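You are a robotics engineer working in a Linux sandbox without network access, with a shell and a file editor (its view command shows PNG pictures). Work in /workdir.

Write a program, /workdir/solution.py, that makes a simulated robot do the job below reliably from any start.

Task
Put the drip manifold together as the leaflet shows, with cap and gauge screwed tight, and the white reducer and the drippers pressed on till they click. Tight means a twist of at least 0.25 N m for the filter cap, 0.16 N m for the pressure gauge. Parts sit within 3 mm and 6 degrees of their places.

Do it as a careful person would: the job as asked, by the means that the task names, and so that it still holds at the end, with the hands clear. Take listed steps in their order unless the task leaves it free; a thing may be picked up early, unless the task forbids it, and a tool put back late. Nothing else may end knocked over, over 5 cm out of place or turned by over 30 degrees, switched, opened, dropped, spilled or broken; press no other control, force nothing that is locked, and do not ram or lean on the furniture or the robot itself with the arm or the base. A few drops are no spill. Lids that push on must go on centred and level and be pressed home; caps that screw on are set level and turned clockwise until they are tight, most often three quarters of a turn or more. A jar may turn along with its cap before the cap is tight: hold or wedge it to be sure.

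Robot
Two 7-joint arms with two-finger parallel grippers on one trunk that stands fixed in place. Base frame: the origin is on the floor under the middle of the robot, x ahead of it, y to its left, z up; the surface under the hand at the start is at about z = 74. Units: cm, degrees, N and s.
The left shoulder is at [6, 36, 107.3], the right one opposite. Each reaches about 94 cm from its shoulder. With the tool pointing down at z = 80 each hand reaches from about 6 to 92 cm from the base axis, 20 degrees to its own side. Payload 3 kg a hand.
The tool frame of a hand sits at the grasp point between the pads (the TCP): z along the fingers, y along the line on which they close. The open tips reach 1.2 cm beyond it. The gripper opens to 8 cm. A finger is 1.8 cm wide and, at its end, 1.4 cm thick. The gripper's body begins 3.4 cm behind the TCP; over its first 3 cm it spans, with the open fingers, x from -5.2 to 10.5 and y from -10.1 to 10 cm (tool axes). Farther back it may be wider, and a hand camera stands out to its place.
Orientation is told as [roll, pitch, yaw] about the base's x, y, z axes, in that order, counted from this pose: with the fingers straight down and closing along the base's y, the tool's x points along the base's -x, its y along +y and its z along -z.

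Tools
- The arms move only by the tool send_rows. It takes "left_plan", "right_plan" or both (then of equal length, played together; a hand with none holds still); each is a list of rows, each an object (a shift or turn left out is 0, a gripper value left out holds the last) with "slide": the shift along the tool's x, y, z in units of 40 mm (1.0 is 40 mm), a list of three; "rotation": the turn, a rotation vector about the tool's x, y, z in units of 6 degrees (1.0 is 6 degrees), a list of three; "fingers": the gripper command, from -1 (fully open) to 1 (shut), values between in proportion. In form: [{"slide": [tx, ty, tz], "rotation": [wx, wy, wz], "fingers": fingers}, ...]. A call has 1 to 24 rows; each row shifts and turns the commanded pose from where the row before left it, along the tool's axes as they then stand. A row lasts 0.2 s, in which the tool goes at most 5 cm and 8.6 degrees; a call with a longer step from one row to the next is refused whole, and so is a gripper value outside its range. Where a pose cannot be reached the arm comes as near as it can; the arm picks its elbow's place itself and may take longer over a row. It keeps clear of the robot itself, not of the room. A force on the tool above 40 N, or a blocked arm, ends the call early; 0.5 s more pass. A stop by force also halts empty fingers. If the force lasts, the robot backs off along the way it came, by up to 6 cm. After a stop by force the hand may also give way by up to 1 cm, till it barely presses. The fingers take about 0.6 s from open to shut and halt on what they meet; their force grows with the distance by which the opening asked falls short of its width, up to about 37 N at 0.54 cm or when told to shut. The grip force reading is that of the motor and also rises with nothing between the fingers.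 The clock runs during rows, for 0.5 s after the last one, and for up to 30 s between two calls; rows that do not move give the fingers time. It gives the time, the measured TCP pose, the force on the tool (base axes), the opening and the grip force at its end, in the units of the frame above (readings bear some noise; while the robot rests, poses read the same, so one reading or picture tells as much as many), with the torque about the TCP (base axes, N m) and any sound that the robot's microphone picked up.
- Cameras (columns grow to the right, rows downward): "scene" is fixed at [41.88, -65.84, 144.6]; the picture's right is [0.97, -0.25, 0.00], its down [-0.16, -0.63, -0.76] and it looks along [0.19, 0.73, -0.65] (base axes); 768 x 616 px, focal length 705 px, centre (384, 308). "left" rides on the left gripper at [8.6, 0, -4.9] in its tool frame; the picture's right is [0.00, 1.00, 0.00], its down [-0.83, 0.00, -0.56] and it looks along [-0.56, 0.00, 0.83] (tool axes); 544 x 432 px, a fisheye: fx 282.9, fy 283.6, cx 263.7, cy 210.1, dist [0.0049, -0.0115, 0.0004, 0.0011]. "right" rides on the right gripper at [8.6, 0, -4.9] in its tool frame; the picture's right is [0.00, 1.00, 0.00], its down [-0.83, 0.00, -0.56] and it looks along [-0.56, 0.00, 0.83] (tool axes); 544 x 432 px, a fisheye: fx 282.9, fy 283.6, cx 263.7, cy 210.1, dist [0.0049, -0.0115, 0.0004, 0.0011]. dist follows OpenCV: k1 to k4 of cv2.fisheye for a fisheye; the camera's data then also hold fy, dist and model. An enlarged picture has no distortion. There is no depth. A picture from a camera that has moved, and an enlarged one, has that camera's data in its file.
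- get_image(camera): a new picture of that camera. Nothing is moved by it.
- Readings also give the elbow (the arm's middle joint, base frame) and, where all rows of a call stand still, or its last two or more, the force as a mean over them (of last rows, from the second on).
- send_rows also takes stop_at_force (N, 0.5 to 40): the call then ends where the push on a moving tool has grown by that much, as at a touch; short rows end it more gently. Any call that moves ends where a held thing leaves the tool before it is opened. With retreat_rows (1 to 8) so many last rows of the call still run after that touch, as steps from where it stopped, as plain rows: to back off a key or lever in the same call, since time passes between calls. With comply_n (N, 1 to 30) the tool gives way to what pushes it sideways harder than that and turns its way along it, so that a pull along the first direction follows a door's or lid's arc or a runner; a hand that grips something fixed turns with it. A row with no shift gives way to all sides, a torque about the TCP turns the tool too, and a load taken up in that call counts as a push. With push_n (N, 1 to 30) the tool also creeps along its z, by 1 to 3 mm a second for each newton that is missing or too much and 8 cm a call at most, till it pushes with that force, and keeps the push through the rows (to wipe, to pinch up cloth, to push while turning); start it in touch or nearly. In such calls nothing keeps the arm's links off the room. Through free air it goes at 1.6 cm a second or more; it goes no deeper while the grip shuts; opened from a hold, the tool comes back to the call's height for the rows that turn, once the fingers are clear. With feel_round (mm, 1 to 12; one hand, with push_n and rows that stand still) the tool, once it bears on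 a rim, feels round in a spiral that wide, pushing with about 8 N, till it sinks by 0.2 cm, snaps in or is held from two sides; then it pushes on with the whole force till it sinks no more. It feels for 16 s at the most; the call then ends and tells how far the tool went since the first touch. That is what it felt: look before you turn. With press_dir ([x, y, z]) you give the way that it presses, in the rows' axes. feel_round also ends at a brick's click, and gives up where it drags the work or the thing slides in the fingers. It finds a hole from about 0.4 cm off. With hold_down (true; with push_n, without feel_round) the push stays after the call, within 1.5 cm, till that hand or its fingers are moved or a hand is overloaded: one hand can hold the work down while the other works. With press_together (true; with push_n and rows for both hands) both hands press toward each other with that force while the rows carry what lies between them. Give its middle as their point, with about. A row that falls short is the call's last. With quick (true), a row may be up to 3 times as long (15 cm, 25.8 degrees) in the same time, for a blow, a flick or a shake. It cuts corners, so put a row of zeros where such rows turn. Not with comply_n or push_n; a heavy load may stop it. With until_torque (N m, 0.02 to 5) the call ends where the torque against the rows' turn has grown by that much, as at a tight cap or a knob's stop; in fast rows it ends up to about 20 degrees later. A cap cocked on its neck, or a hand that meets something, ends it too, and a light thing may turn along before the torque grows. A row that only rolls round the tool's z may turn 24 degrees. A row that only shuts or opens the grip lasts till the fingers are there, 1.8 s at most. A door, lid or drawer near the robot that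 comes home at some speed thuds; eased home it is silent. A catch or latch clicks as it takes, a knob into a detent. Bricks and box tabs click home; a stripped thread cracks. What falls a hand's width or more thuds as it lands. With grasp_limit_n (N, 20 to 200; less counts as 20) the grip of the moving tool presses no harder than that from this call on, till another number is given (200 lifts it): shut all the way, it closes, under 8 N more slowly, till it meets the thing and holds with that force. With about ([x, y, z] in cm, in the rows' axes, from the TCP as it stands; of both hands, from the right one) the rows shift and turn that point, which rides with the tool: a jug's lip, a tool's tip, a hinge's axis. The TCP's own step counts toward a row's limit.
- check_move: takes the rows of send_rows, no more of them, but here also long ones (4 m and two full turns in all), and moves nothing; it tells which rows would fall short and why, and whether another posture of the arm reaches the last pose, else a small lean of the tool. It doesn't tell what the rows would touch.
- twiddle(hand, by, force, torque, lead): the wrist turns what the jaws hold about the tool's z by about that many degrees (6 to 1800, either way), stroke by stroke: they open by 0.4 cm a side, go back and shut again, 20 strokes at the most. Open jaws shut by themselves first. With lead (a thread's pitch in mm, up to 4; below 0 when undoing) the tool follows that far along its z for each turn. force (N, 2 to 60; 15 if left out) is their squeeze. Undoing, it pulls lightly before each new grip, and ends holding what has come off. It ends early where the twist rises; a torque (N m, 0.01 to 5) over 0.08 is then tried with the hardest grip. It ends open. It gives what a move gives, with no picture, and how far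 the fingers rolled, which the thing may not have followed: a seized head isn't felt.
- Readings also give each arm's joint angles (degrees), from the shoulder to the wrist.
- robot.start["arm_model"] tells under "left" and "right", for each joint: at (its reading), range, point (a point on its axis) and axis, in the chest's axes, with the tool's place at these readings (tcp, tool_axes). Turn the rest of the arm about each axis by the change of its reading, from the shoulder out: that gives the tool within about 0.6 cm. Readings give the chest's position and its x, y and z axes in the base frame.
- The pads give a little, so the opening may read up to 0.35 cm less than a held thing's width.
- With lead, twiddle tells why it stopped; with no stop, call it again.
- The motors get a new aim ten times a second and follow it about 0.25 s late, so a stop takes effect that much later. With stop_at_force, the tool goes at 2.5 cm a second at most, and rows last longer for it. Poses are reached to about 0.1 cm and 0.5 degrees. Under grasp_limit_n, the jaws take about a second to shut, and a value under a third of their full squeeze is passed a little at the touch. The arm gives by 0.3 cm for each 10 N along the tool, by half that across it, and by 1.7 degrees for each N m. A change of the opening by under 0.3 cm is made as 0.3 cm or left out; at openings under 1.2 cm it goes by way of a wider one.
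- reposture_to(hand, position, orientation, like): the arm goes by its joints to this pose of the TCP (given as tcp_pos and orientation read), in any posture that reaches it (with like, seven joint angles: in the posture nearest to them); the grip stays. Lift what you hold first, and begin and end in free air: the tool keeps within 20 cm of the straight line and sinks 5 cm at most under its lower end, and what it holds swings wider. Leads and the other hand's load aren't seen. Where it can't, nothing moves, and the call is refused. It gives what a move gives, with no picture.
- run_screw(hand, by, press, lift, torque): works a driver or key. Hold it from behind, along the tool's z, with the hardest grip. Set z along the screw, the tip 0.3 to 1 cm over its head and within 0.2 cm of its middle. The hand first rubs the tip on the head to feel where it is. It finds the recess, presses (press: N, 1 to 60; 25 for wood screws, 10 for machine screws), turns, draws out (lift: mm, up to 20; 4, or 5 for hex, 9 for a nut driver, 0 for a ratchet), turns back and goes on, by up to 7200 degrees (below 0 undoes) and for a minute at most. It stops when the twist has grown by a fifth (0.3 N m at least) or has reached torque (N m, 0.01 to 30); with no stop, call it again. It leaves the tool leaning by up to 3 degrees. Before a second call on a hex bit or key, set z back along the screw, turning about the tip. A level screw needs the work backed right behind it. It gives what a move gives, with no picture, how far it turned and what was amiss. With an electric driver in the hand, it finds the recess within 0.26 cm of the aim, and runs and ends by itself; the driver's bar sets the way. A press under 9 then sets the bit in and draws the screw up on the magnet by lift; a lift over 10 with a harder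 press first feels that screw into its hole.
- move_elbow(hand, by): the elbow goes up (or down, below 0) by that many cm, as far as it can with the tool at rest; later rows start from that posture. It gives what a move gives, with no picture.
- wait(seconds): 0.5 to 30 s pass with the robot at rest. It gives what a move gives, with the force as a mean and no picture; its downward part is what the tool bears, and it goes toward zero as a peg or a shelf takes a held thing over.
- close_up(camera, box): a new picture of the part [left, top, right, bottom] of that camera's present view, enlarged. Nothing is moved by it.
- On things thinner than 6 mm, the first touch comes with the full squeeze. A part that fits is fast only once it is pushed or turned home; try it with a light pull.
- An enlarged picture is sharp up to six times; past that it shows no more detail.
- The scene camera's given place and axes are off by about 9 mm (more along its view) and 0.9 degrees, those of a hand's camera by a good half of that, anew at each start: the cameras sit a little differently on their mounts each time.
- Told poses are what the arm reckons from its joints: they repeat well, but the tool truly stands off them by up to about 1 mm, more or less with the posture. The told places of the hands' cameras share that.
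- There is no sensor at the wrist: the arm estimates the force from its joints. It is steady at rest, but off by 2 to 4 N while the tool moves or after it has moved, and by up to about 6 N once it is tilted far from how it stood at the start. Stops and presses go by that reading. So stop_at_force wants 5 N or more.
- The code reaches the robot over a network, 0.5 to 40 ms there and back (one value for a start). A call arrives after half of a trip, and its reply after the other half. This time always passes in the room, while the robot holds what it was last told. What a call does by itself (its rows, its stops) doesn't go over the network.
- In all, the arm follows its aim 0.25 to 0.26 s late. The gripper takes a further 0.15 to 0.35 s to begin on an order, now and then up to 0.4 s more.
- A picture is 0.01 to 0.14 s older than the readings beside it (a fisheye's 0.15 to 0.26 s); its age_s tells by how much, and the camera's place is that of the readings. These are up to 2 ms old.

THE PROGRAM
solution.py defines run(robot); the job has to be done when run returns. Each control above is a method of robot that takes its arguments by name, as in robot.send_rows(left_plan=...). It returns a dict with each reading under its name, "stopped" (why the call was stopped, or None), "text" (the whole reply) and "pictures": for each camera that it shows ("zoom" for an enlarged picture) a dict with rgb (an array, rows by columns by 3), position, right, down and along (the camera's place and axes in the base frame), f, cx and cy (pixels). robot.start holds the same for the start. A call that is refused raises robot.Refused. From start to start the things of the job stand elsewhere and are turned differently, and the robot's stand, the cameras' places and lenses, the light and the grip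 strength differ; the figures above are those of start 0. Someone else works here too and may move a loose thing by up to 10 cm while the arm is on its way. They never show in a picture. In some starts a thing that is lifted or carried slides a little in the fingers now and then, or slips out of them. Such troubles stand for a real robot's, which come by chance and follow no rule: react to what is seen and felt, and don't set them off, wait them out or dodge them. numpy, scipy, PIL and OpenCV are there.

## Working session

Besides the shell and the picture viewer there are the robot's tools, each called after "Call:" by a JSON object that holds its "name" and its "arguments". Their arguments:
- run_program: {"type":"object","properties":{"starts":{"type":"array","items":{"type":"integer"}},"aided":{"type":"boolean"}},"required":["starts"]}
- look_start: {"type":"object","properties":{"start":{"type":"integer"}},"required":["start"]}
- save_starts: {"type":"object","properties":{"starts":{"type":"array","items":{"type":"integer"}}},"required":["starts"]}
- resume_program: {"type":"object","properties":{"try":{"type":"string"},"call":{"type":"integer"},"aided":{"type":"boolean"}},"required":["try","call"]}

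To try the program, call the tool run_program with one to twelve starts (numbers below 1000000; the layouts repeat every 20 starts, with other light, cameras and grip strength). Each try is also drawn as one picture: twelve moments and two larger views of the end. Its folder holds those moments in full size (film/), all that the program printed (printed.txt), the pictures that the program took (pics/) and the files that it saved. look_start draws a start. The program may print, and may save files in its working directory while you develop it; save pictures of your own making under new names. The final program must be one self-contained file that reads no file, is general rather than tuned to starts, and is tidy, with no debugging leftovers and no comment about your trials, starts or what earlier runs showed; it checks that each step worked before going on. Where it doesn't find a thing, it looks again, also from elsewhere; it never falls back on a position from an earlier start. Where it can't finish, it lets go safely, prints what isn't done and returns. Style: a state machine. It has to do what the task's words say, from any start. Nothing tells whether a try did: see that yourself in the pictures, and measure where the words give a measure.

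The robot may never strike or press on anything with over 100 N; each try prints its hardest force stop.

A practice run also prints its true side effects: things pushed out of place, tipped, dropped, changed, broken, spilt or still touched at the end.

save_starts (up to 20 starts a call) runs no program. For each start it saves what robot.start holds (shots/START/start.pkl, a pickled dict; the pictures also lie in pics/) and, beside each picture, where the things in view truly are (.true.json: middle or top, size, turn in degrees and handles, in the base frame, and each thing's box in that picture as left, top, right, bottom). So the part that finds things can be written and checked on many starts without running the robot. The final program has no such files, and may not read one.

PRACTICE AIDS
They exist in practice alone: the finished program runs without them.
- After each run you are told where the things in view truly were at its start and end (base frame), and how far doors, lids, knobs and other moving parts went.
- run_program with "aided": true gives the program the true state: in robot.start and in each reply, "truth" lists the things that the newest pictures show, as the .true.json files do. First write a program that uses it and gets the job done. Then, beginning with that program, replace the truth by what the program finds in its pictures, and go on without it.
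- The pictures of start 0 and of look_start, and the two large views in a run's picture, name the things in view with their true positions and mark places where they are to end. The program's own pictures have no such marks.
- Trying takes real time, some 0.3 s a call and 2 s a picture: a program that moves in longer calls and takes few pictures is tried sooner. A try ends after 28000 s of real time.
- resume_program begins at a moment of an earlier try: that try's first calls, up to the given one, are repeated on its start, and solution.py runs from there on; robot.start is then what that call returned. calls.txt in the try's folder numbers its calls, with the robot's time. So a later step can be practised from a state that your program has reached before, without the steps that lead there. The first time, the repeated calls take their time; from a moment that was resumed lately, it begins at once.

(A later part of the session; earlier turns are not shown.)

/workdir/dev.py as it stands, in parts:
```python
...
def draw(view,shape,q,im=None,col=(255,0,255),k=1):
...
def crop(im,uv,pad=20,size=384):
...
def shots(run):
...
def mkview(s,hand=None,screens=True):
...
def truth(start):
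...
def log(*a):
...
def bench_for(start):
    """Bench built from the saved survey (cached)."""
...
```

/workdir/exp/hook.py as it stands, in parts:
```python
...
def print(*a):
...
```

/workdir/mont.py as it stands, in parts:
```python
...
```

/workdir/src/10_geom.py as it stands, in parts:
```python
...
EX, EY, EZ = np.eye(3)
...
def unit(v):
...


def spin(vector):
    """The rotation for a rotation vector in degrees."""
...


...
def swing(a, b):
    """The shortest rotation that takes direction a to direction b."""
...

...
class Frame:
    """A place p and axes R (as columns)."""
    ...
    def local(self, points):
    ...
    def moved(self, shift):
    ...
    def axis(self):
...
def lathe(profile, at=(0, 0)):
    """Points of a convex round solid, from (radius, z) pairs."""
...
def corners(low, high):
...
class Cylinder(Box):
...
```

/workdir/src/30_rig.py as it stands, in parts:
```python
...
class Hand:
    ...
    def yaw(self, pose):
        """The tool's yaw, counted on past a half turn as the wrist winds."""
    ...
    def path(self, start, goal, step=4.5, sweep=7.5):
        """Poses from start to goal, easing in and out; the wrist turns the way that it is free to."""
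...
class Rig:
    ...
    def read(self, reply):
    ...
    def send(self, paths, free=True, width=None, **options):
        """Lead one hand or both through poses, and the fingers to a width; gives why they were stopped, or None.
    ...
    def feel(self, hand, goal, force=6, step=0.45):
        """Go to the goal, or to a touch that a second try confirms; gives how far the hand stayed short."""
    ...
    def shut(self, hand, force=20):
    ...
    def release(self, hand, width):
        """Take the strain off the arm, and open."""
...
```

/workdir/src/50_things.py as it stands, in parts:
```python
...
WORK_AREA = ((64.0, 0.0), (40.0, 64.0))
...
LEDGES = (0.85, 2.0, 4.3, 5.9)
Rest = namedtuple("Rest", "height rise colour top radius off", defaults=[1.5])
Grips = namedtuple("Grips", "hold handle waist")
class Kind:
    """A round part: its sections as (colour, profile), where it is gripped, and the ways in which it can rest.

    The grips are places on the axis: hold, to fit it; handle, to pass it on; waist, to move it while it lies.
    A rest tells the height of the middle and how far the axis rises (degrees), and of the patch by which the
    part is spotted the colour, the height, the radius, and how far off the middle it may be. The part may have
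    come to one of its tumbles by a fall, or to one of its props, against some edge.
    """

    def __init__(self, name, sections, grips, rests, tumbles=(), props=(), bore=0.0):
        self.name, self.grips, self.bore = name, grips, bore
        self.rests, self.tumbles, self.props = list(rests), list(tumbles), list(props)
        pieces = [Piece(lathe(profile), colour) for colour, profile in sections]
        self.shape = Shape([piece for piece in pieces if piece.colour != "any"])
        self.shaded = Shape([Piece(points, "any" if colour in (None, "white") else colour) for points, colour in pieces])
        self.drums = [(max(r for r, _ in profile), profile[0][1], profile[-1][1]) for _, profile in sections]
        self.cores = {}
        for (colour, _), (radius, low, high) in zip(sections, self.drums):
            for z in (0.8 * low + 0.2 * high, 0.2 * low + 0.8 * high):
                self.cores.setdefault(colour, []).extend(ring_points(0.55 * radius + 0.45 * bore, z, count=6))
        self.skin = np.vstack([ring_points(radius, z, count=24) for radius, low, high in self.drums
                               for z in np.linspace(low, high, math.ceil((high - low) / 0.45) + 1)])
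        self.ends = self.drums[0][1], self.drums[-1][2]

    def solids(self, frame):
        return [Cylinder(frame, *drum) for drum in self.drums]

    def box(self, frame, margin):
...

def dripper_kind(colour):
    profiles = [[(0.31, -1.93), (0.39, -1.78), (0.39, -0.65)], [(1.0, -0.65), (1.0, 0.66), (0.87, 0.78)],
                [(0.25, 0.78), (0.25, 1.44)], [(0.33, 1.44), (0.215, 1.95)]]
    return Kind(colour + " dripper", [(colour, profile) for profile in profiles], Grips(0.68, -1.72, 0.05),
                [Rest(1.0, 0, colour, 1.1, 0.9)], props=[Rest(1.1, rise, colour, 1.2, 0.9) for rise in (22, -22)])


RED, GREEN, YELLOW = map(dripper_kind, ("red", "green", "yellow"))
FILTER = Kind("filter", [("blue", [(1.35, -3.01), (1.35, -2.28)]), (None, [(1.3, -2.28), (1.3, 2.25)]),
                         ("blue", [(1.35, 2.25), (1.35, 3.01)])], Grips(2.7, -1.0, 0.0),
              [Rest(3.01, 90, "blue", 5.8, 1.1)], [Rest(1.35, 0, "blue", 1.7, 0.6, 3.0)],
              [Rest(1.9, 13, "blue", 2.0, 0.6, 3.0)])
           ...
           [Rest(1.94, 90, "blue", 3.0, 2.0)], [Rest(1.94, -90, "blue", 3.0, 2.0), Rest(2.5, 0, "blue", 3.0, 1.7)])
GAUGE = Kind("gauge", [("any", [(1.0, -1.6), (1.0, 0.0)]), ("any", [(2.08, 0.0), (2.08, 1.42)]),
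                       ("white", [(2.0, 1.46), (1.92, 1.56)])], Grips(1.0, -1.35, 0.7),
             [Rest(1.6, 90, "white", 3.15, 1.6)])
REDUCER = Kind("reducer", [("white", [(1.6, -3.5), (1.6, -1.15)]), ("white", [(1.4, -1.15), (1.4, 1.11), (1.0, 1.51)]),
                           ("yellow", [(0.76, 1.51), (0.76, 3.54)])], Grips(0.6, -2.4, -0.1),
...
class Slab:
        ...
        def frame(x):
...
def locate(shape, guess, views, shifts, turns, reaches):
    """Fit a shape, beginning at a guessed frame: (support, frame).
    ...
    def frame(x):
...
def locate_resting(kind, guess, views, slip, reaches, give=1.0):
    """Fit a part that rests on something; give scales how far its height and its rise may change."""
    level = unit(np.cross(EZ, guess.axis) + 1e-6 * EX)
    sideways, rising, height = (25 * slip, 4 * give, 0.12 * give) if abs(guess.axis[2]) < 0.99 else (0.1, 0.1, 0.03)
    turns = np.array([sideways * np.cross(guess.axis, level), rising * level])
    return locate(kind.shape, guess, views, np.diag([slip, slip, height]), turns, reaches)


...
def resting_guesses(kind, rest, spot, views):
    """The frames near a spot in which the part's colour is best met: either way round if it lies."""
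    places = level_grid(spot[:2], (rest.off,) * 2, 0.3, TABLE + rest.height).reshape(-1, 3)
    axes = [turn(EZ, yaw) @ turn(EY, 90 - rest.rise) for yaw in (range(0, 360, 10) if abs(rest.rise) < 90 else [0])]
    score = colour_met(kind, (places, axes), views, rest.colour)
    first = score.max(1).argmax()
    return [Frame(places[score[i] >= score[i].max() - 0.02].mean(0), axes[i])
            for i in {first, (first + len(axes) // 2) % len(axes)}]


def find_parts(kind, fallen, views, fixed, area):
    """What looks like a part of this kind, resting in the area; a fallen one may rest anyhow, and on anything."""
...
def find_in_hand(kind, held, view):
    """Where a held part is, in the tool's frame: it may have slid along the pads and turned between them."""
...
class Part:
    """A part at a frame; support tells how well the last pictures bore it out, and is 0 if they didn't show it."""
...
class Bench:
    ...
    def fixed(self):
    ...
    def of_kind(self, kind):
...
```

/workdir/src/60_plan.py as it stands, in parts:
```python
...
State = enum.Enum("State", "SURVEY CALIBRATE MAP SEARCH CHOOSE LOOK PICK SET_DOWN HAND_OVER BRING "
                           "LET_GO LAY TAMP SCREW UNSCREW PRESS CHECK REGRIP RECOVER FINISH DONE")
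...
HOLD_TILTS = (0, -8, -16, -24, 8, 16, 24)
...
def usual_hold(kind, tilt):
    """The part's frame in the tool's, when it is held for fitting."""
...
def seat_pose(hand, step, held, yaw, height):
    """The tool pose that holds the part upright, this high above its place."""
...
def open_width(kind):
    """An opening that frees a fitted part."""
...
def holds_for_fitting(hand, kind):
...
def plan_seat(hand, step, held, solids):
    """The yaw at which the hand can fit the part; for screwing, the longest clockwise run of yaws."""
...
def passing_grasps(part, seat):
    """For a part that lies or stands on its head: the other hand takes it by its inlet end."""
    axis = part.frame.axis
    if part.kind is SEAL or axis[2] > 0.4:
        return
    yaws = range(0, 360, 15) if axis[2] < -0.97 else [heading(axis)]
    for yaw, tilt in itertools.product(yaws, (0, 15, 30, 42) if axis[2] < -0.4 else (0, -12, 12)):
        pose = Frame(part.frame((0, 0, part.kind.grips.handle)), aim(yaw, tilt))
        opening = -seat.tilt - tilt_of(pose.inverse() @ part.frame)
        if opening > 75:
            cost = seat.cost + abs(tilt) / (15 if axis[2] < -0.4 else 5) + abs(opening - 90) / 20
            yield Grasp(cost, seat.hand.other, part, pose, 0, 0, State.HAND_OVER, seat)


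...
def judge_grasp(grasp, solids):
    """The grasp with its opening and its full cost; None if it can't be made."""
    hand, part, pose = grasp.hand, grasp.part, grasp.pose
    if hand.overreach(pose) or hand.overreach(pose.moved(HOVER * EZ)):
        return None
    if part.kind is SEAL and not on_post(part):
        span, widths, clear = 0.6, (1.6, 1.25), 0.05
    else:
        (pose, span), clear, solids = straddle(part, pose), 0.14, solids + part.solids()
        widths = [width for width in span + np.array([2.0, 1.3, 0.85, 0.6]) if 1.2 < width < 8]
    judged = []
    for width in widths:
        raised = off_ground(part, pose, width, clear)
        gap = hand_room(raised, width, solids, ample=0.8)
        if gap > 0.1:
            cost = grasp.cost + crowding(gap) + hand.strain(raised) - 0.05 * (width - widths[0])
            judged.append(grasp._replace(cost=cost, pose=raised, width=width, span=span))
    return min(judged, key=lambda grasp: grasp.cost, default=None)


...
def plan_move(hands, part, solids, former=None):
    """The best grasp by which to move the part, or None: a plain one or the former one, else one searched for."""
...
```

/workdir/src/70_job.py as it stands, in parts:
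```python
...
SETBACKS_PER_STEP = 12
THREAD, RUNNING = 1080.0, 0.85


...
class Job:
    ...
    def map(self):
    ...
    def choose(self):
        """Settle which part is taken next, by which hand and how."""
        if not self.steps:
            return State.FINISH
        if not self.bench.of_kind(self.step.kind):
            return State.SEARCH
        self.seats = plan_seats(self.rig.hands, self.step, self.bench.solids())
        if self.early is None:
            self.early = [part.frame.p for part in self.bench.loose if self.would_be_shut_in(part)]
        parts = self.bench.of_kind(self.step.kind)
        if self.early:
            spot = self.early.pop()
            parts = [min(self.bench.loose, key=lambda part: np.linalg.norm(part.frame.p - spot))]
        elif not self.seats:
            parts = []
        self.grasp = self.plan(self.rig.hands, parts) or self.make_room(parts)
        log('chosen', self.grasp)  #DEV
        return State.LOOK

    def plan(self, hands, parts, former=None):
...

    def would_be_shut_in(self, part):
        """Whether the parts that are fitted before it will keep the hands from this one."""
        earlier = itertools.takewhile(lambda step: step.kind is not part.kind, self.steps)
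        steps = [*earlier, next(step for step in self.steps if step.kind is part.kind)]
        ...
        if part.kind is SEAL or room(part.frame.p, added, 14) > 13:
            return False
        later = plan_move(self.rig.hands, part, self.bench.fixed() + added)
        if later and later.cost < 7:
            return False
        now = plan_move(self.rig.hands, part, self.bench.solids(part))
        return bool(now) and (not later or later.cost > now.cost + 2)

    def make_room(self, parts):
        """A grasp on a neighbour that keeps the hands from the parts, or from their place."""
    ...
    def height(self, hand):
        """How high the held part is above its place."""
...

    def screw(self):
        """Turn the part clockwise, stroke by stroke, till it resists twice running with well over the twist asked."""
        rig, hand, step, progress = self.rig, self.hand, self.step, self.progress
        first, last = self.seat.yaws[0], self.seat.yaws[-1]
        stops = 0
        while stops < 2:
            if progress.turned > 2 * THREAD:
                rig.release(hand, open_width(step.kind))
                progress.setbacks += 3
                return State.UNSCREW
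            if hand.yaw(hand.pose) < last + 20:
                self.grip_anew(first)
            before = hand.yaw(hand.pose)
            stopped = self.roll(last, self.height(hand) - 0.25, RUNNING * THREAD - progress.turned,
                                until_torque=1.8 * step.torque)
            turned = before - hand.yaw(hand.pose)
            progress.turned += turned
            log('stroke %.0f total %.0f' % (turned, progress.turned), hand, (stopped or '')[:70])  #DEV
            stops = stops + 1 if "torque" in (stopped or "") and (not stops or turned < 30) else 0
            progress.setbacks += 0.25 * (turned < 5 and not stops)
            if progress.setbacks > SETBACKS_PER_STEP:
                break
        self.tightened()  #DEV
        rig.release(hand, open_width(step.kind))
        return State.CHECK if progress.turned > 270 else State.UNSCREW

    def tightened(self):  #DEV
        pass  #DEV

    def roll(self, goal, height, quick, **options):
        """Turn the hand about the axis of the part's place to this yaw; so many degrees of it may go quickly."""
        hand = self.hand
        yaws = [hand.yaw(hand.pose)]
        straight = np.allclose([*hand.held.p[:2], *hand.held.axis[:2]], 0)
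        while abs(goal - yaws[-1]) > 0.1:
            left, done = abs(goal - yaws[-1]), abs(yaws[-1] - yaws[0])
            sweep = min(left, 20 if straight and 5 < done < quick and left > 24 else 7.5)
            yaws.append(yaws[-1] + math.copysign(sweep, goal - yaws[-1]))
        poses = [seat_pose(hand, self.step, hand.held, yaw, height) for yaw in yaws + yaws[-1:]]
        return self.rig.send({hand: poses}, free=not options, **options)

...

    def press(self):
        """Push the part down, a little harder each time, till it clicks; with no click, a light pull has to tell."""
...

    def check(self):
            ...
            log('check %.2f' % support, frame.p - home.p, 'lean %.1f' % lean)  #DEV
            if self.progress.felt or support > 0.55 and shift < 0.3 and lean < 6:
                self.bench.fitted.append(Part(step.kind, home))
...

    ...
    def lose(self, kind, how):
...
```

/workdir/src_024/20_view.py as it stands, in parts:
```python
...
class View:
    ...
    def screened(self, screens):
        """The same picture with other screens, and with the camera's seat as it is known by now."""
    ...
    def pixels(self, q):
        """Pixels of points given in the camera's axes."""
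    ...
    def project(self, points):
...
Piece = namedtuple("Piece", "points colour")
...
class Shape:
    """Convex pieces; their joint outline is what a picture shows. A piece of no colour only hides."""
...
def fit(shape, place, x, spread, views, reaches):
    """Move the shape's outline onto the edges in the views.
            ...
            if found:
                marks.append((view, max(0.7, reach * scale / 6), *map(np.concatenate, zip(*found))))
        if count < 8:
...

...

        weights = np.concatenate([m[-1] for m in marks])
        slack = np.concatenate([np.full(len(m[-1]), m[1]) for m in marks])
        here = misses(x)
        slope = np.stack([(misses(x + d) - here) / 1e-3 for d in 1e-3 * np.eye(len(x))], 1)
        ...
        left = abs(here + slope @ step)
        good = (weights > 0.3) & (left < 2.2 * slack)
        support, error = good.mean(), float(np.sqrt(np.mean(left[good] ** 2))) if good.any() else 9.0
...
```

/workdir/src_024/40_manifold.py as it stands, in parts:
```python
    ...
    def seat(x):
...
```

```bash
cd /workdir && export OMP_NUM_THREADS=1 && python3 - <<'EOF'
def sub(f,a,b):
    s=open(f).read(); assert s.count(a)==1,(f,a,s.count(a)); open(f,'w').write(s.replace(a,b))
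sub('src/60_plan.py','if opening > 75:','if opening > 83:')
# tolerance
sub('src/20_view.py',"marks.append((view, max(0.7, reach * scale / 6), *map(np.concatenate, zip(*found))))","marks.append((view, scale, *map(np.concatenate, zip(*found))))")
sub('src/20_view.py',"        slack = np.concatenate([np.full(len(m[-1]), m[1]) for m in marks])\n","        scales = np.concatenate([np.full(len(m[-1]), m[1]) for m in marks])\n        slack = np.maximum(0.7, reach * scales / 6)\n")
sub('src/20_view.py',"(left < 2.2 * slack)","(left < np.maximum(2.2 * slack, 0.045 * scales))")
# gauge
f='src/50_things.py'
sub(f,'Rest = namedtuple("Rest", "height rise colour top radius off", defaults=[1.5])','Rest = namedtuple("Rest", "height rise colour top radius off ways", defaults=[1.5, 2])')
sub(f,"""    part is spotted the colour, the height, the radius, and how far off the middle it may be. The part may have
    come to one of its tumbles by a fall, or to one of its props, against some edge.""","""    part is spotted the colour, the height, the radius, how far off the middle it may be, and how many ways round
    it leaves open. The part may have come to one of its tumbles by a fall, or to one of its props, against an edge.""")
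sub(f,"""        self.shape = Shape([piece for piece in pieces if piece.colour != "any"])
""","""        self.shape = Shape(pieces)
""")
sub(f,"""    def solids(self, frame):
        return [Cylinder(frame, *drum) for drum in self.drums]
""","""    def shape_at(self, frame):
        return self.shape

    def solids(self, frame):
        return [Cylinder(frame, *drum) for drum in self.drums]
""")
sub(f,"""def dripper_kind(colour):""","""class Gauge(Kind):
    \"\"\"Its chrome body mirrors the table: it is told by its dial while it stands, else by its stub and by any edge.\"\"\"

    def shape_at(self, frame):
        return Shape(self.shape.pieces[-1:]) if frame.axis[2] > 0.9 else self.shaded


def dripper_kind(colour):""")
s=open(f).read(); a=s.index('GAUGE = Kind('); b=s.index('REDUCER = Kind(')
s=s[:a]+'''GAUGE = Gauge("gauge", [("yellow", [(0.95, -1.6), (0.95, 0.0)]), (None, [(2.08, 0.0), (2.08, 1.42)]),
                        ("white", [(2.0, 1.46), (1.92, 1.56)])], Grips(1.0, -1.35, 0.7),
              [Rest(1.6, 90, "white", 3.15, 1.6)],
              [Rest(1.56, -90, "yellow", 2.9, 0.8), Rest(2.08, 0, "yellow", 2.6, 0.7, 1.5, 9),
               Rest(1.69, 36, "yellow", 1.0, 0.5, 2.1, 9)])
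'''+s[b:]; open(f,'w').write(s)
sub(f,"return locate(kind.shape, guess, views, np.diag([slip, slip, height]), turns, reaches)","return locate(kind.shape_at(guess), guess, views, np.diag([slip, slip, height]), turns, reaches)")
sub(f,"""is best met: either way round if it lies.""","""is best met, in each of the ways round that it leaves open.""")
sub(f,"for i in {first, (first + len(axes) // 2) % len(axes)}]","for i in {(first + way * len(axes) // rest.ways) % len(axes) for way in range(rest.ways)}]")
# job
f='src/70_job.py'
s=open(f).read()
a=s.index('    def screw(self):'); b=s.index('    def press(self):')
s=s[:a]+'''    def screw(self):
        """Turn the part clockwise, stroke by stroke, till it resists with well over the twist asked.

        The grip is so light that it slips before the thread can strip.
        """
        hand, step, progress = self.hand, self.step, self.progress
        resists = tight = False
        while not tight and progress.turned < 2 * THREAD:
            if hand.yaw(hand.pose) < self.seat.yaws[-1] + 25:
                self.grip_anew(0)
            before, due = hand.yaw(hand.pose), THREAD - progress.turned
            if resists:
                resists, twist = False, self.twist()
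                tight = twist > 1.25 * step.torque
                if tight:
                    print("the %s resists with %.2f N m" % (step.kind.name, twist))
            else:
                stopped = self.roll(max(self.seat.yaws[-1], before - max(due + 10, 30)), self.height(hand) - 0.25,
                                    due - 100, free=False, until_torque=0.15 + 1.5 * step.torque)
                resists = bool(stopped) or before - hand.yaw(hand.pose) > due
                log('stroke %.0f total %.0f' % (before - hand.yaw(hand.pose), progress.turned + before - hand.yaw(hand.pose)), hand, (stopped or '')[:70])  #DEV
            progress.turned += max(10, before - hand.yaw(hand.pose))
        self.rig.release(hand, open_width(step.kind))
        return State.CHECK if tight and progress.turned > 270 else State.UNSCREW

    def twist(self):
        """The twist with which the part resists: the mean of a few tries, each against the eased hand's reading."""
        hand, twists = self.hand, []
        for _ in range(4):
            self.roll(hand.yaw(hand.pose) - 5.5, self.height(hand), free=False)
            straining = hand.moment[2]
            self.rig.send({hand: [hand.pose] * 3}, free=False)
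            twists.append(straining - hand.moment[2])
        log('twists', np.array(twists), np.mean(twists).round(2), hand)  #DEV
        return np.mean(twists)

    def roll(self, goal, height, quick=math.inf, **options):
        """Turn the hand about the axis of the part's place to this yaw; so many degrees of it may go quickly."""
        hand = self.hand
        yaws = [hand.yaw(hand.pose)]
        straight = np.allclose([*hand.held.p[:2], *hand.held.axis[:2]], 0)
        while abs(goal - yaws[-1]) > 0.1:
            left, done = abs(goal - yaws[-1]), abs(yaws[-1] - yaws[0])
            sweep = min(left, 20 if straight and 5 < done < quick and left > 24 else 7.5)
            yaws.append(yaws[-1] + math.copysign(sweep, goal - yaws[-1]))
        poses = [seat_pose(hand, self.step, hand.held, yaw, height) for yaw in yaws + yaws[-1:] * 2]
        return self.rig.send({hand: hand.path(hand.order, poses[0]) + poses[1:]}, **options)

    def grip_anew(self, end):
        """Let go of the part on its thread, and take it again at this end of the hand's sweep."""
        hand, step = self.hand, self.step
        self.rig.release(hand, open_width(step.kind))
        hand.held = usual_hold(step.kind, min(HOLD_TILTS, key=lambda tilt: abs(tilt - self.seat.tilt)))
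        self.seat = plan_seat(hand, step, hand.held, self.bench.solids()) or self.seat
        self.roll(self.seat.yaws[end], step.touch * np.clip(1 - self.progress.turned / THREAD, 0, 1))
        self.rig.shut(hand)
        if not holds_for_fitting(hand, step.kind):
            self.rig.release(hand, open_width(step.kind))
            self.lose(step.kind, "is not on its thread")

    def unscrew(self):
        """Take off a part that has jammed or doesn't bite, so that it can be set on afresh."""
        hand, step, progress = self.hand, self.step, self.progress
        progress.setbacks += 3
        progress.turned = min(progress.turned, THREAD)
        while progress.turned > -45:
            self.grip_anew(-1)
            self.rig.shut(hand, 200)
            self.roll(self.seat.yaws[0], self.height(hand) + 0.1, free=False)
            progress.turned -= self.seat.yaws[0] - self.seat.yaws[-1]
        if self.rig.feel(hand, hand.pose.moved(step.entry * EZ), force=8) > 0.3:
            progress.turned = THREAD / 2
            self.rig.release(hand, open_width(step.kind))
            return State.UNSCREW
        hand.load = Part(step.kind, hand.pose @ hand.held)
        self.rig.shut(hand)
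        return State.BRING

'''+s[b:]
s=s.replace("THREAD, RUNNING = 1080.0, 0.85\n","THREAD = 1080.0\n")
open(f,'w').write(s)
sub(f,"""            self.early = [part.frame.p for part in self.bench.loose if self.would_be_shut_in(part)]
        parts = self.bench.of_kind(self.step.kind)
        if self.early:
            spot = self.early.pop()
            parts = [min(self.bench.loose, key=lambda part: np.linalg.norm(part.frame.p - spot))]
        elif not self.seats:
            parts = []
        self.grasp = self.plan(self.rig.hands, parts) or self.make_room(parts)
""","""            self.early = list(filter(None, map(self.early_grasp, self.bench.loose)))
        parts, early = self.bench.of_kind(self.step.kind) if self.seats else [], None
        if self.early:
            early = self.early.pop()
            parts = [min(self.bench.loose, key=lambda part: np.linalg.norm(part.frame.p - early.part.frame.p))]
        self.grasp = self.plan(self.rig.hands, parts, early) or self.make_room(parts)
""")
sub(f,'''    def would_be_shut_in(self, part):
        """Whether the parts that are fitted before it will keep the hands from this one."""''','''    def early_grasp(self, part):
        """A grasp by which to move the part now, if the parts that are fitted before it will shut it in."""''')
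sub(f,"""            return False
        later = plan_move(self.rig.hands, part, self.bench.fixed() + added)
        if later and later.cost < 7:
            return False
        now = plan_move(self.rig.hands, part, self.bench.solids(part))
        return bool(now) and (not later or later.cost > now.cost + 2)
""","""            return None
        later = plan_move(self.rig.hands, part, self.bench.fixed() + added)
        if later and later.cost < 7:
            return None
        now = plan_move(self.rig.hands, part, self.bench.solids(part), later if later and later.cost > 12 else None)
        return now if now and (not later or later.cost > min(12, now.cost + 2)) else None
""")
sub(f,"support > 0.55 and shift < 0.3 and lean < 6","support > 0.55 and shift < (0.4 if step.then is State.LET_GO else 0.3) and lean < 6")
EOF
cat > t23.py <<'EOF'
from dev import *
import dev,time
S=shots('025_start6'); b,H=bench_for(6)
for h in H: h.pose=h.park
Hs={h.name:h for h in H}
def V(ix): return [mkview(S[i]) for i in ix]
dev.VERBOSE=True
for ix,area in ((range(5,11),WORK_AREA),([11],((50,28),(14,14))),([12],((50,28),(14,14))),([24],((50,28),(14,14))),([27],((50,28),(14,14))),([30],((50,28),(14,14))),([33],((50,28),(14,14))),(range(36,42),WORK_AREA)):
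    t=time.time(); vs=V(ix); fixed=b.fixed(); vs=[v.screened(v.screens+fixed) for v in vs]
    P=sorted(find_parts(GAUGE,True,vs,fixed,area),key=lambda p:-p.support)
    print(list(ix),round(time.time()-t),'s'); 
    for p in P[:5]: print('   %.2f'%p.support,p.frame.p,p.frame.axis)
for i in (3,4):
    v=mkview(S[i]); print(locate_resting(GAUGE,Frame((51.71,46.69,75.6)),[v],0.2,(0.3,0.2,0.12,0.08,0.05),0.5)[0])
for i in (14,15):
    v=mkview(S[i]); print(locate_resting(FILTER,Frame((77.71,41.39,77)),[v],0.2,(0.3,0.2,0.12,0.08,0.05),0.5)[0])
for run in ('025_start0','025_start5','024_start6'):
    for s in shots(run):
        if 'see_load' in s['who'] and s['loads'].get(s['cam'],('',))[0] in('gauge','filter'):
            n,p,R=s['loads'][s['cam']]; v=mkview(s); su,h=find_in_hand(GAUGE if n=='gauge' else FILTER,Frame(p,R),v); print(run,n,su,h.p-p,h.axis)
EOF
python3 t23.py
```

```text
[5, 6, 7, 8, 9, 10] 10 s
   0.65 [51.725 26.344 76.143] [0.832 0.555 0.017]
   0.64 [52.003 25.65  76.129] [ 0.985  0.175 -0.005]
[11] 1 s
   0.87 [52.159 26.291 75.69 ] [-0.671  0.457  0.584]
   0.87 [51.626 26.435 76.092] [ 0.732  0.676 -0.082]
   0.82 [51.805 26.18  75.7  ] [0.096 0.817 0.568]
   0.77 [51.79  26.154 75.71 ] [0.007 0.814 0.581]
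   0.73 [51.861 26.029 76.069] [ 0.938  0.343 -0.049]
[12] 1 s
   0.67 [51.788 25.187 76.087] [ 0.134 -0.991  0.016]
   0.66 [52.348 25.246 75.68 ] [ 0.063 -0.822  0.565]
   0.64 [52.113 25.619 76.088] [0.999 0.04  0.031]
[24] 1 s
   0.76 [51.92  26.067 76.057] [ 0.929  0.366 -0.046]
   0.66 [52.247 26.123 75.721] [0.75  0.008 0.661]
[27] 1 s
   0.69 [51.897 26.144 76.027] [ 0.912  0.409 -0.018]
   0.66 [52.051 26.373 75.685] [0.752 0.015 0.659]
[30] 1 s
[33] 1 s
[36, 37, 38, 39, 40, 41] 11 s
   0.67 [51.833 26.229 76.093] [0.852 0.524 0.024]
0.6555555555555556
0.7777777777777778
0.7692307692307693
0.5961538461538461
  in hand fits [np.float64(0.7), np.float64(0.28), np.float64(0.7), np.float64(0.55), np.float64(0.58), np.float64(0.41), np.float64(0.69), np.float64(0.69), np.float64(0.34)]
025_start0 gauge 0.7323809523809524 [ 0.262  0.022 -0.145] [ 0.024 -0.003 -1.   ]
  in hand fits [np.float64(0.94), np.float64(0.42), np.float64(0.44), np.float64(0.94), np.float64(0.94)]
025_start5 filter 0.9733962264150944 [-0.241 -0.006  0.09 ] [-0.003 -0.001 -1.   ]
  in hand fits [np.float64(0.98), np.float64(0.29), np.float64(0.93), np.float64(0.93), np.float64(0.41), np.float64(0.39), np.float64(0.93), np.float64(0.96), np.float64(0.43)]
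025_start5 gauge 1.009381443298969 [ 0.498  0.014 -0.242] [-0.107  0.006 -0.994]
  in hand fits [np.float64(0.91), np.float64(0.5), np.float64(0.92), np.float64(0.53), np.float64(0.92)]
024_start6 filter 0.9365420560747664 [-0.269 -0.011  0.141] [-0.024  0.004 -1.   ]
  in hand fits [np.float64(0.87), np.float64(0.31), np.float64(0.88), np.float64(0.6), np.float64(0.87), np.float64(0.59), np.float64(0.88), np.float64(0.87), np.float64(0.26)]
024_start6 gauge 0.8990476190476191 [ 0.216 -0.005 -0.119] [ 0.008  0.    -1.   ]
```

```bash
cd /workdir && export OMP_NUM_THREADS=1 && cat > t24.py <<'EOF'
from dev import *
ims=[]
for run in ('025_start0','025_start5','024_start6'):
    for s in shots(run):
        if 'see_load' in s['who'] and s['loads'].get(s['cam'],('',))[0] in('gauge','filter'):
            n,p,R=s['loads'][s['cam']]; v=mkview(s); K=GAUGE if n=='gauge' else FILTER
            su,h=find_in_hand(K,Frame(p,R),v)
            im=draw(v,K.shaded,v.camera.local((v.tool@Frame(p,R))(K.shaded.points)),col=(255,0,0))
            q=v.camera.local((v.tool@h)(K.shaded.points)); im=draw(v,K.shaded,q,im,col=(0,255,0))
            ims.append(crop(im,v.pixels(q),pad=25,size=520))
S=shots('025_start6'); v=mkview(S[24]); F=Frame((51.92,26.05,76.1),swing(EZ,unit((0.927,0.375,0)))); q=v.camera.local(F(GAUGE.shaded.points)); ims.append(crop(draw(v,GAUGE.shaded,q,k=6),v.pixels(q)*6,pad=40,size=520))
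cv2.imwrite('v/a.png',cv2.cvtColor(np.vstack([np.hstack(ims[i:i+3]) for i in (0,3)]),cv2.COLOR_RGB2BGR))
print([ (t['name'],t['size']) for t in truth(6) if 'drip' not in t['name']])
EOF
python3 t24.py
```

```text
[('mesh filter', [2.7, 2.7, 6.0]), ('rubber seal', [5.0, 5.0, 0.5]), ('filter cap', [5.0, 5.0, 3.9]), ('pressure gauge', [4.2, 4.2, 3.2]), ('pressure reducer', [3.2, 3.0, 7.0])]
```

View /workdir/v/a.png

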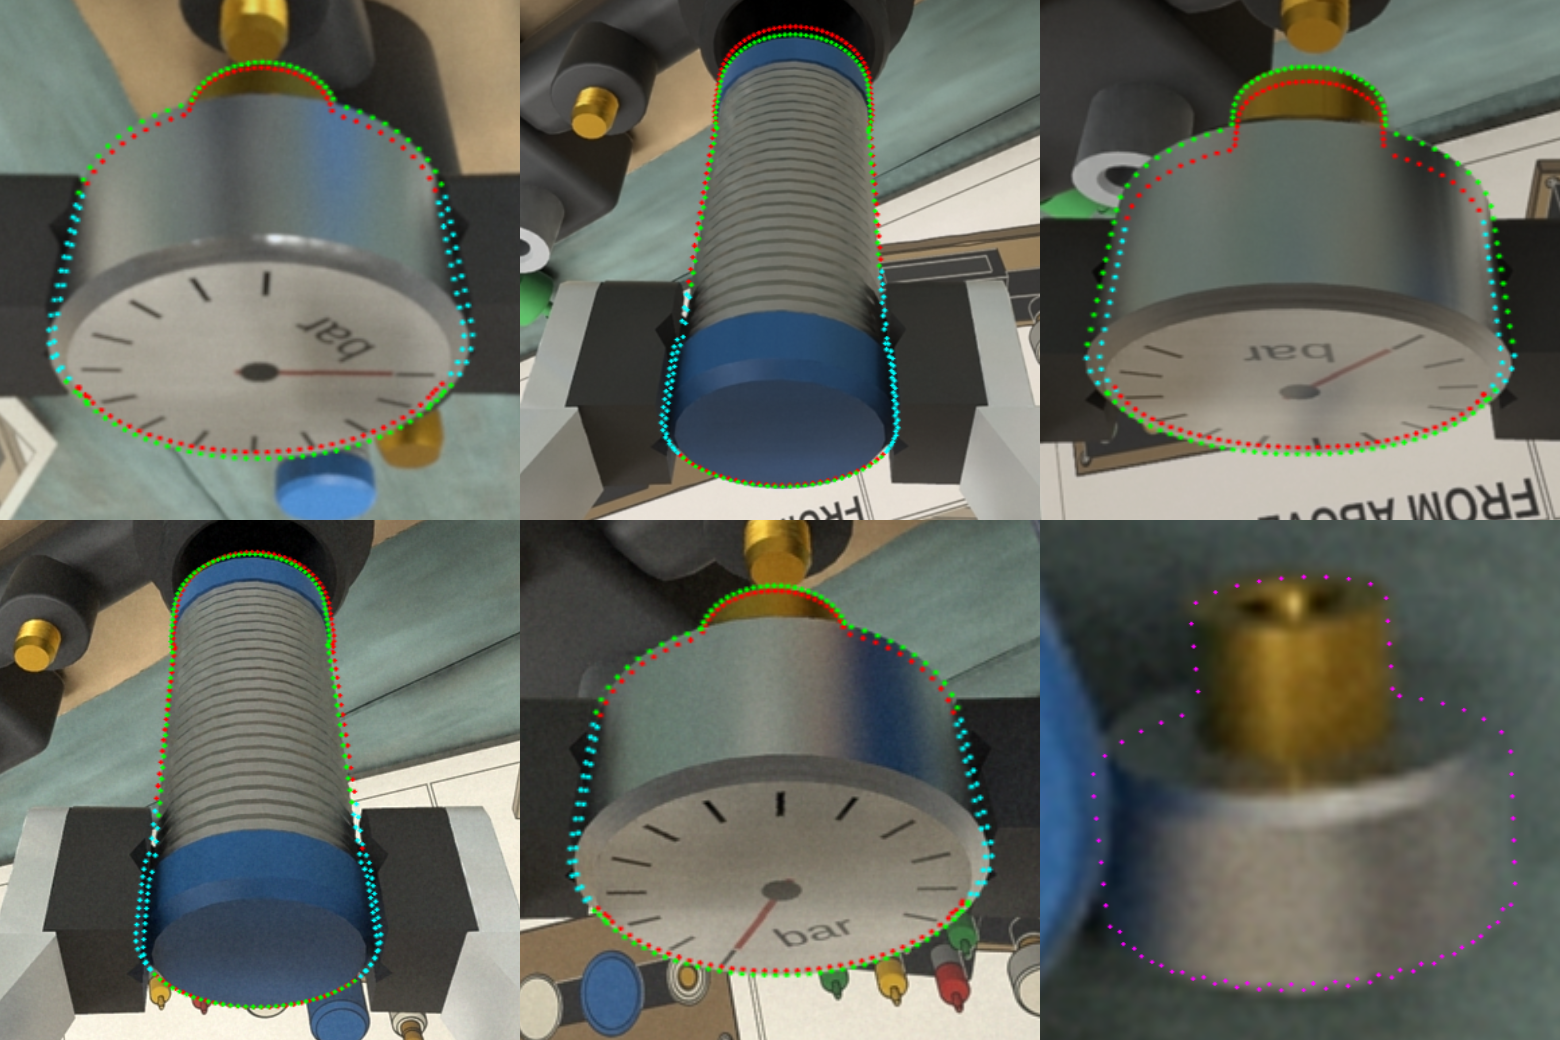

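```bash
cd /workdir && export OMP_NUM_THREADS=1 && cat > t25.py <<'EOF'
from dev import *
def samples(n):
    out=[]
    for run in ('025_start0','025_start5','024_start6'):
        for s in shots(run):
            if 'see_load' in s['who'] and s['loads'].get(s['cam'],('',))[0]==n:
                _,p,R=s['loads'][s['cam']]; out.append((mkview(s),Frame(p,R)))
    return out
def go(K,prof,a0,cols,names):
    Sm=samples(K.name); views=[v for v,_ in Sm]; H=[find_in_hand(K,h,v)[1] for v,h in Sm]
    n=len(a0); shape=Shape([Piece(lathe(p),c) for p,c in zip(prof(a0),cols)])
    def held(x,i):
        y=x[n+5*i:n+5*i+5]; return Frame(H[i].p+y[:3],spin((y[3],y[4],0))@H[i].R)
    def place(x,v):
        i=views.index(v); return v.camera.local((v.tool@held(x,i))(np.vstack([lathe(p) for p in prof(x[:n])])))
    f=fit(shape,place,np.r_[a0,np.zeros(5*len(views))],np.r_[np.full(n,0.08),np.tile([0.3,0.04,0.3,1,3],len(views))],views,(0.15,0.1,0.1,0.06,0.06,0.04,0.04,0.04))
    print(K.name,'support %.2f err %.2f'%(f.support,f.error),dict(zip(names,f.x[:n].round(3))))
    for i,(v,h) in enumerate(Sm): print('   ',held(f.x,i).p-h.p,held(f.x,i).axis)
go(GAUGE,lambda a:[[(a[0]-0.05,-1.6),(a[0],-1.55),(a[0],0.0)],[(2.1-a[1],a[2]),(2.1,a[2]+a[1]),(2.1,a[3])],[(2.05,a[3]+0.05),(a[4],1.58)]],[1.0,0.1,0.0,1.4,1.95],['yellow','any','any'],'stub cham bottom top rtop'.split())
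go(FILTER,lambda a:[[(1.35-a[0],-3.0),(1.35,-3.0+a[0]),(1.35,-2.28)],[(a[1],-2.28),(a[1],2.25)],[(1.35,2.25),(1.35,3.0-a[2]),(1.35-a[2],3.0)]],[0.05,1.32,0.12],['blue','any','blue'],'bcham mesh tcham'.split())
EOF
python3 t25.py
```

```text
gauge support 0.87 err 0.66 {'stub': np.float64(0.993), 'cham': np.float64(0.053), 'bottom': np.float64(-0.045), 'top': np.float64(1.4), 'rtop': np.float64(2.022)}
    [ 0.125  0.019 -0.019] [ 0.023 -0.002 -1.   ]
    [ 0.392  0.003 -0.134] [-0.107  0.005 -0.994]
    [0.045 0.002 0.028] [ 0.015  0.    -1.   ]
filter support 0.93 err 0.41 {'bcham': np.float64(0.062), 'mesh': np.float64(1.281), 'tcham': np.float64(0.154)}
    [-0.124 -0.004 -0.045] [-0.017 -0.005 -1.   ]
    [-0.158 -0.016  0.007] [-0.037  0.001 -0.999]
```

```bash
cd /workdir && export OMP_NUM_THREADS=1 && python3 - <<'EOF'
def sub(f,a,b):
    s=open(f).read(); assert s.count(a)==1,(f,a,s.count(a)); open(f,'w').write(s.replace(a,b))
f='src/50_things.py'
sub(f,'''[("yellow", [(0.95, -1.6), (0.95, 0.0)]), (None, [(2.08, 0.0), (2.08, 1.42)]),
                        ("white", [(2.0, 1.46), (1.92, 1.56)])]''','''[("yellow", [(0.95, -1.6), (1.0, -1.55), (1.0, -0.04)]),
                        (None, [(2.05, -0.04), (2.1, 0.01), (2.1, 1.4), (2.02, 1.58)]),
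                        ("white", [(2.0, 1.46), (1.92, 1.56)])]''')
sub(f,'''[("blue", [(1.35, -3.01), (1.35, -2.28)]), (None, [(1.3, -2.28), (1.3, 2.25)]),
                         ("blue", [(1.35, 2.25), (1.35, 3.01)])]''','''[("blue", [(1.29, -3.0), (1.35, -2.94), (1.35, -2.28)]), (None, [(1.28, -2.28), (1.28, 2.25)]),
                         ("blue", [(1.35, 2.25), (1.35, 2.85), (1.2, 3.0)])]''')
sub(f,"Rest(2.08, 0,","Rest(2.1, 0,")
EOF
cat > t21.py <<'EOF'
from dev import *
S=shots('025_start6'); ims=[]
for i,Q in [(22,(44.1,30,75.3)),(23,(44.1,30,75.3)),(24,(44.1,30,75.3)),(27,(44.1,30,75.3)),(30,(44.1,30,75.3)),(33,(44.1,30,75.3)),(42,(44.7,19.8,75.3)),(43,(44.7,19.8,75.3)),(36,(32.5,24.2,76.5)),(38,(32.5,24.2,76.5)),(42,(32.5,24.2,76.5)),(43,(32.5,24.2,76.5))]:
    v=mkview(S[i]); uv=v.project(np.array(Q)+corners((-3.5,-3,-2),(3.5,3,2)))
    im=crop(np.clip(v.rgb,0,255).astype(np.uint8),uv,pad=2,size=300); cv2.putText(im,str(i),(4,16),0,0.6,(255,0,255),2); ims.append(im)
cv2.imwrite('v/a.png',cv2.cvtColor(np.vstack([np.hstack(ims[i:i+4]) for i in (0,4,8)]),cv2.COLOR_RGB2BGR))
EOF
python3 t21.py; python3 t23.py | grep -v 'in hand fits'
```

```text
[5, 6, 7, 8, 9, 10] 10 s
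   0.79 [51.862 25.975 76.091] [ 0.929  0.369 -0.013]
[11] 1 s
   0.85 [52.173 26.295 75.689] [-0.681  0.448  0.58 ]
   0.84 [51.683 26.351 76.086] [ 0.772  0.634 -0.056]
   0.79 [51.798 26.147 75.699] [0.094 0.814 0.574]
   0.76 [50.945 26.618 76.086] [-0.199  0.98  -0.025]
   0.76 [51.803 26.124 75.702] [0.033 0.811 0.584]
[12] 1 s
   0.71 [52.04  25.624 76.099] [0.999 0.02  0.031]
   0.67 [52.854 25.523 75.702] [ 0.48  -0.606  0.635]
   0.67 [52.378 25.258 75.679] [ 0.109 -0.83   0.547]
   0.66 [51.83  25.345 75.679] [-0.311 -0.774  0.551]
   0.66 [51.622 25.126 76.094] [ 0.011 -0.999  0.035]
[24] 1 s
   0.70 [51.904 26.045 76.052] [ 0.94   0.34  -0.005]
   0.68 [52.171 26.191 75.706] [0.722 0.064 0.689]
[27] 1 s
   0.65 [51.883 26.093 76.043] [0.918 0.396 0.021]
   0.63 [52.017 26.322 75.665] [ 0.767 -0.043  0.64 ]
[30] 1 s
   0.81 [51.889 26.077 76.104] [0.927 0.374 0.039]
[33] 1 s
   0.79 [51.911 26.076 76.087] [0.924 0.381 0.043]
[36, 37, 38, 39, 40, 41] 11 s
   0.65 [51.71  26.343 76.088] [0.845 0.534 0.024]
0.6555555555555556
0.7777777777777778
0.9809523809523809
1.0
025_start0 gauge 0.756027397260274 [ 0.104  0.022 -0.002] [ 0.027 -0.004 -1.   ]
025_start5 filter 0.9841284403669726 [-0.121 -0.004 -0.045] [-0.015 -0.005 -1.   ]
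025_start5 gauge 1.0186363636363636 [ 0.378  0.002 -0.125] [-0.104  0.005 -0.995]
024_start6 filter 0.9290825688073395 [-0.15  -0.017  0.005] [-0.033 -0.    -0.999]
024_start6 gauge 0.9067123287671233 [0.036 0.003 0.034] [ 0.017 -0.001 -1.   ]
```

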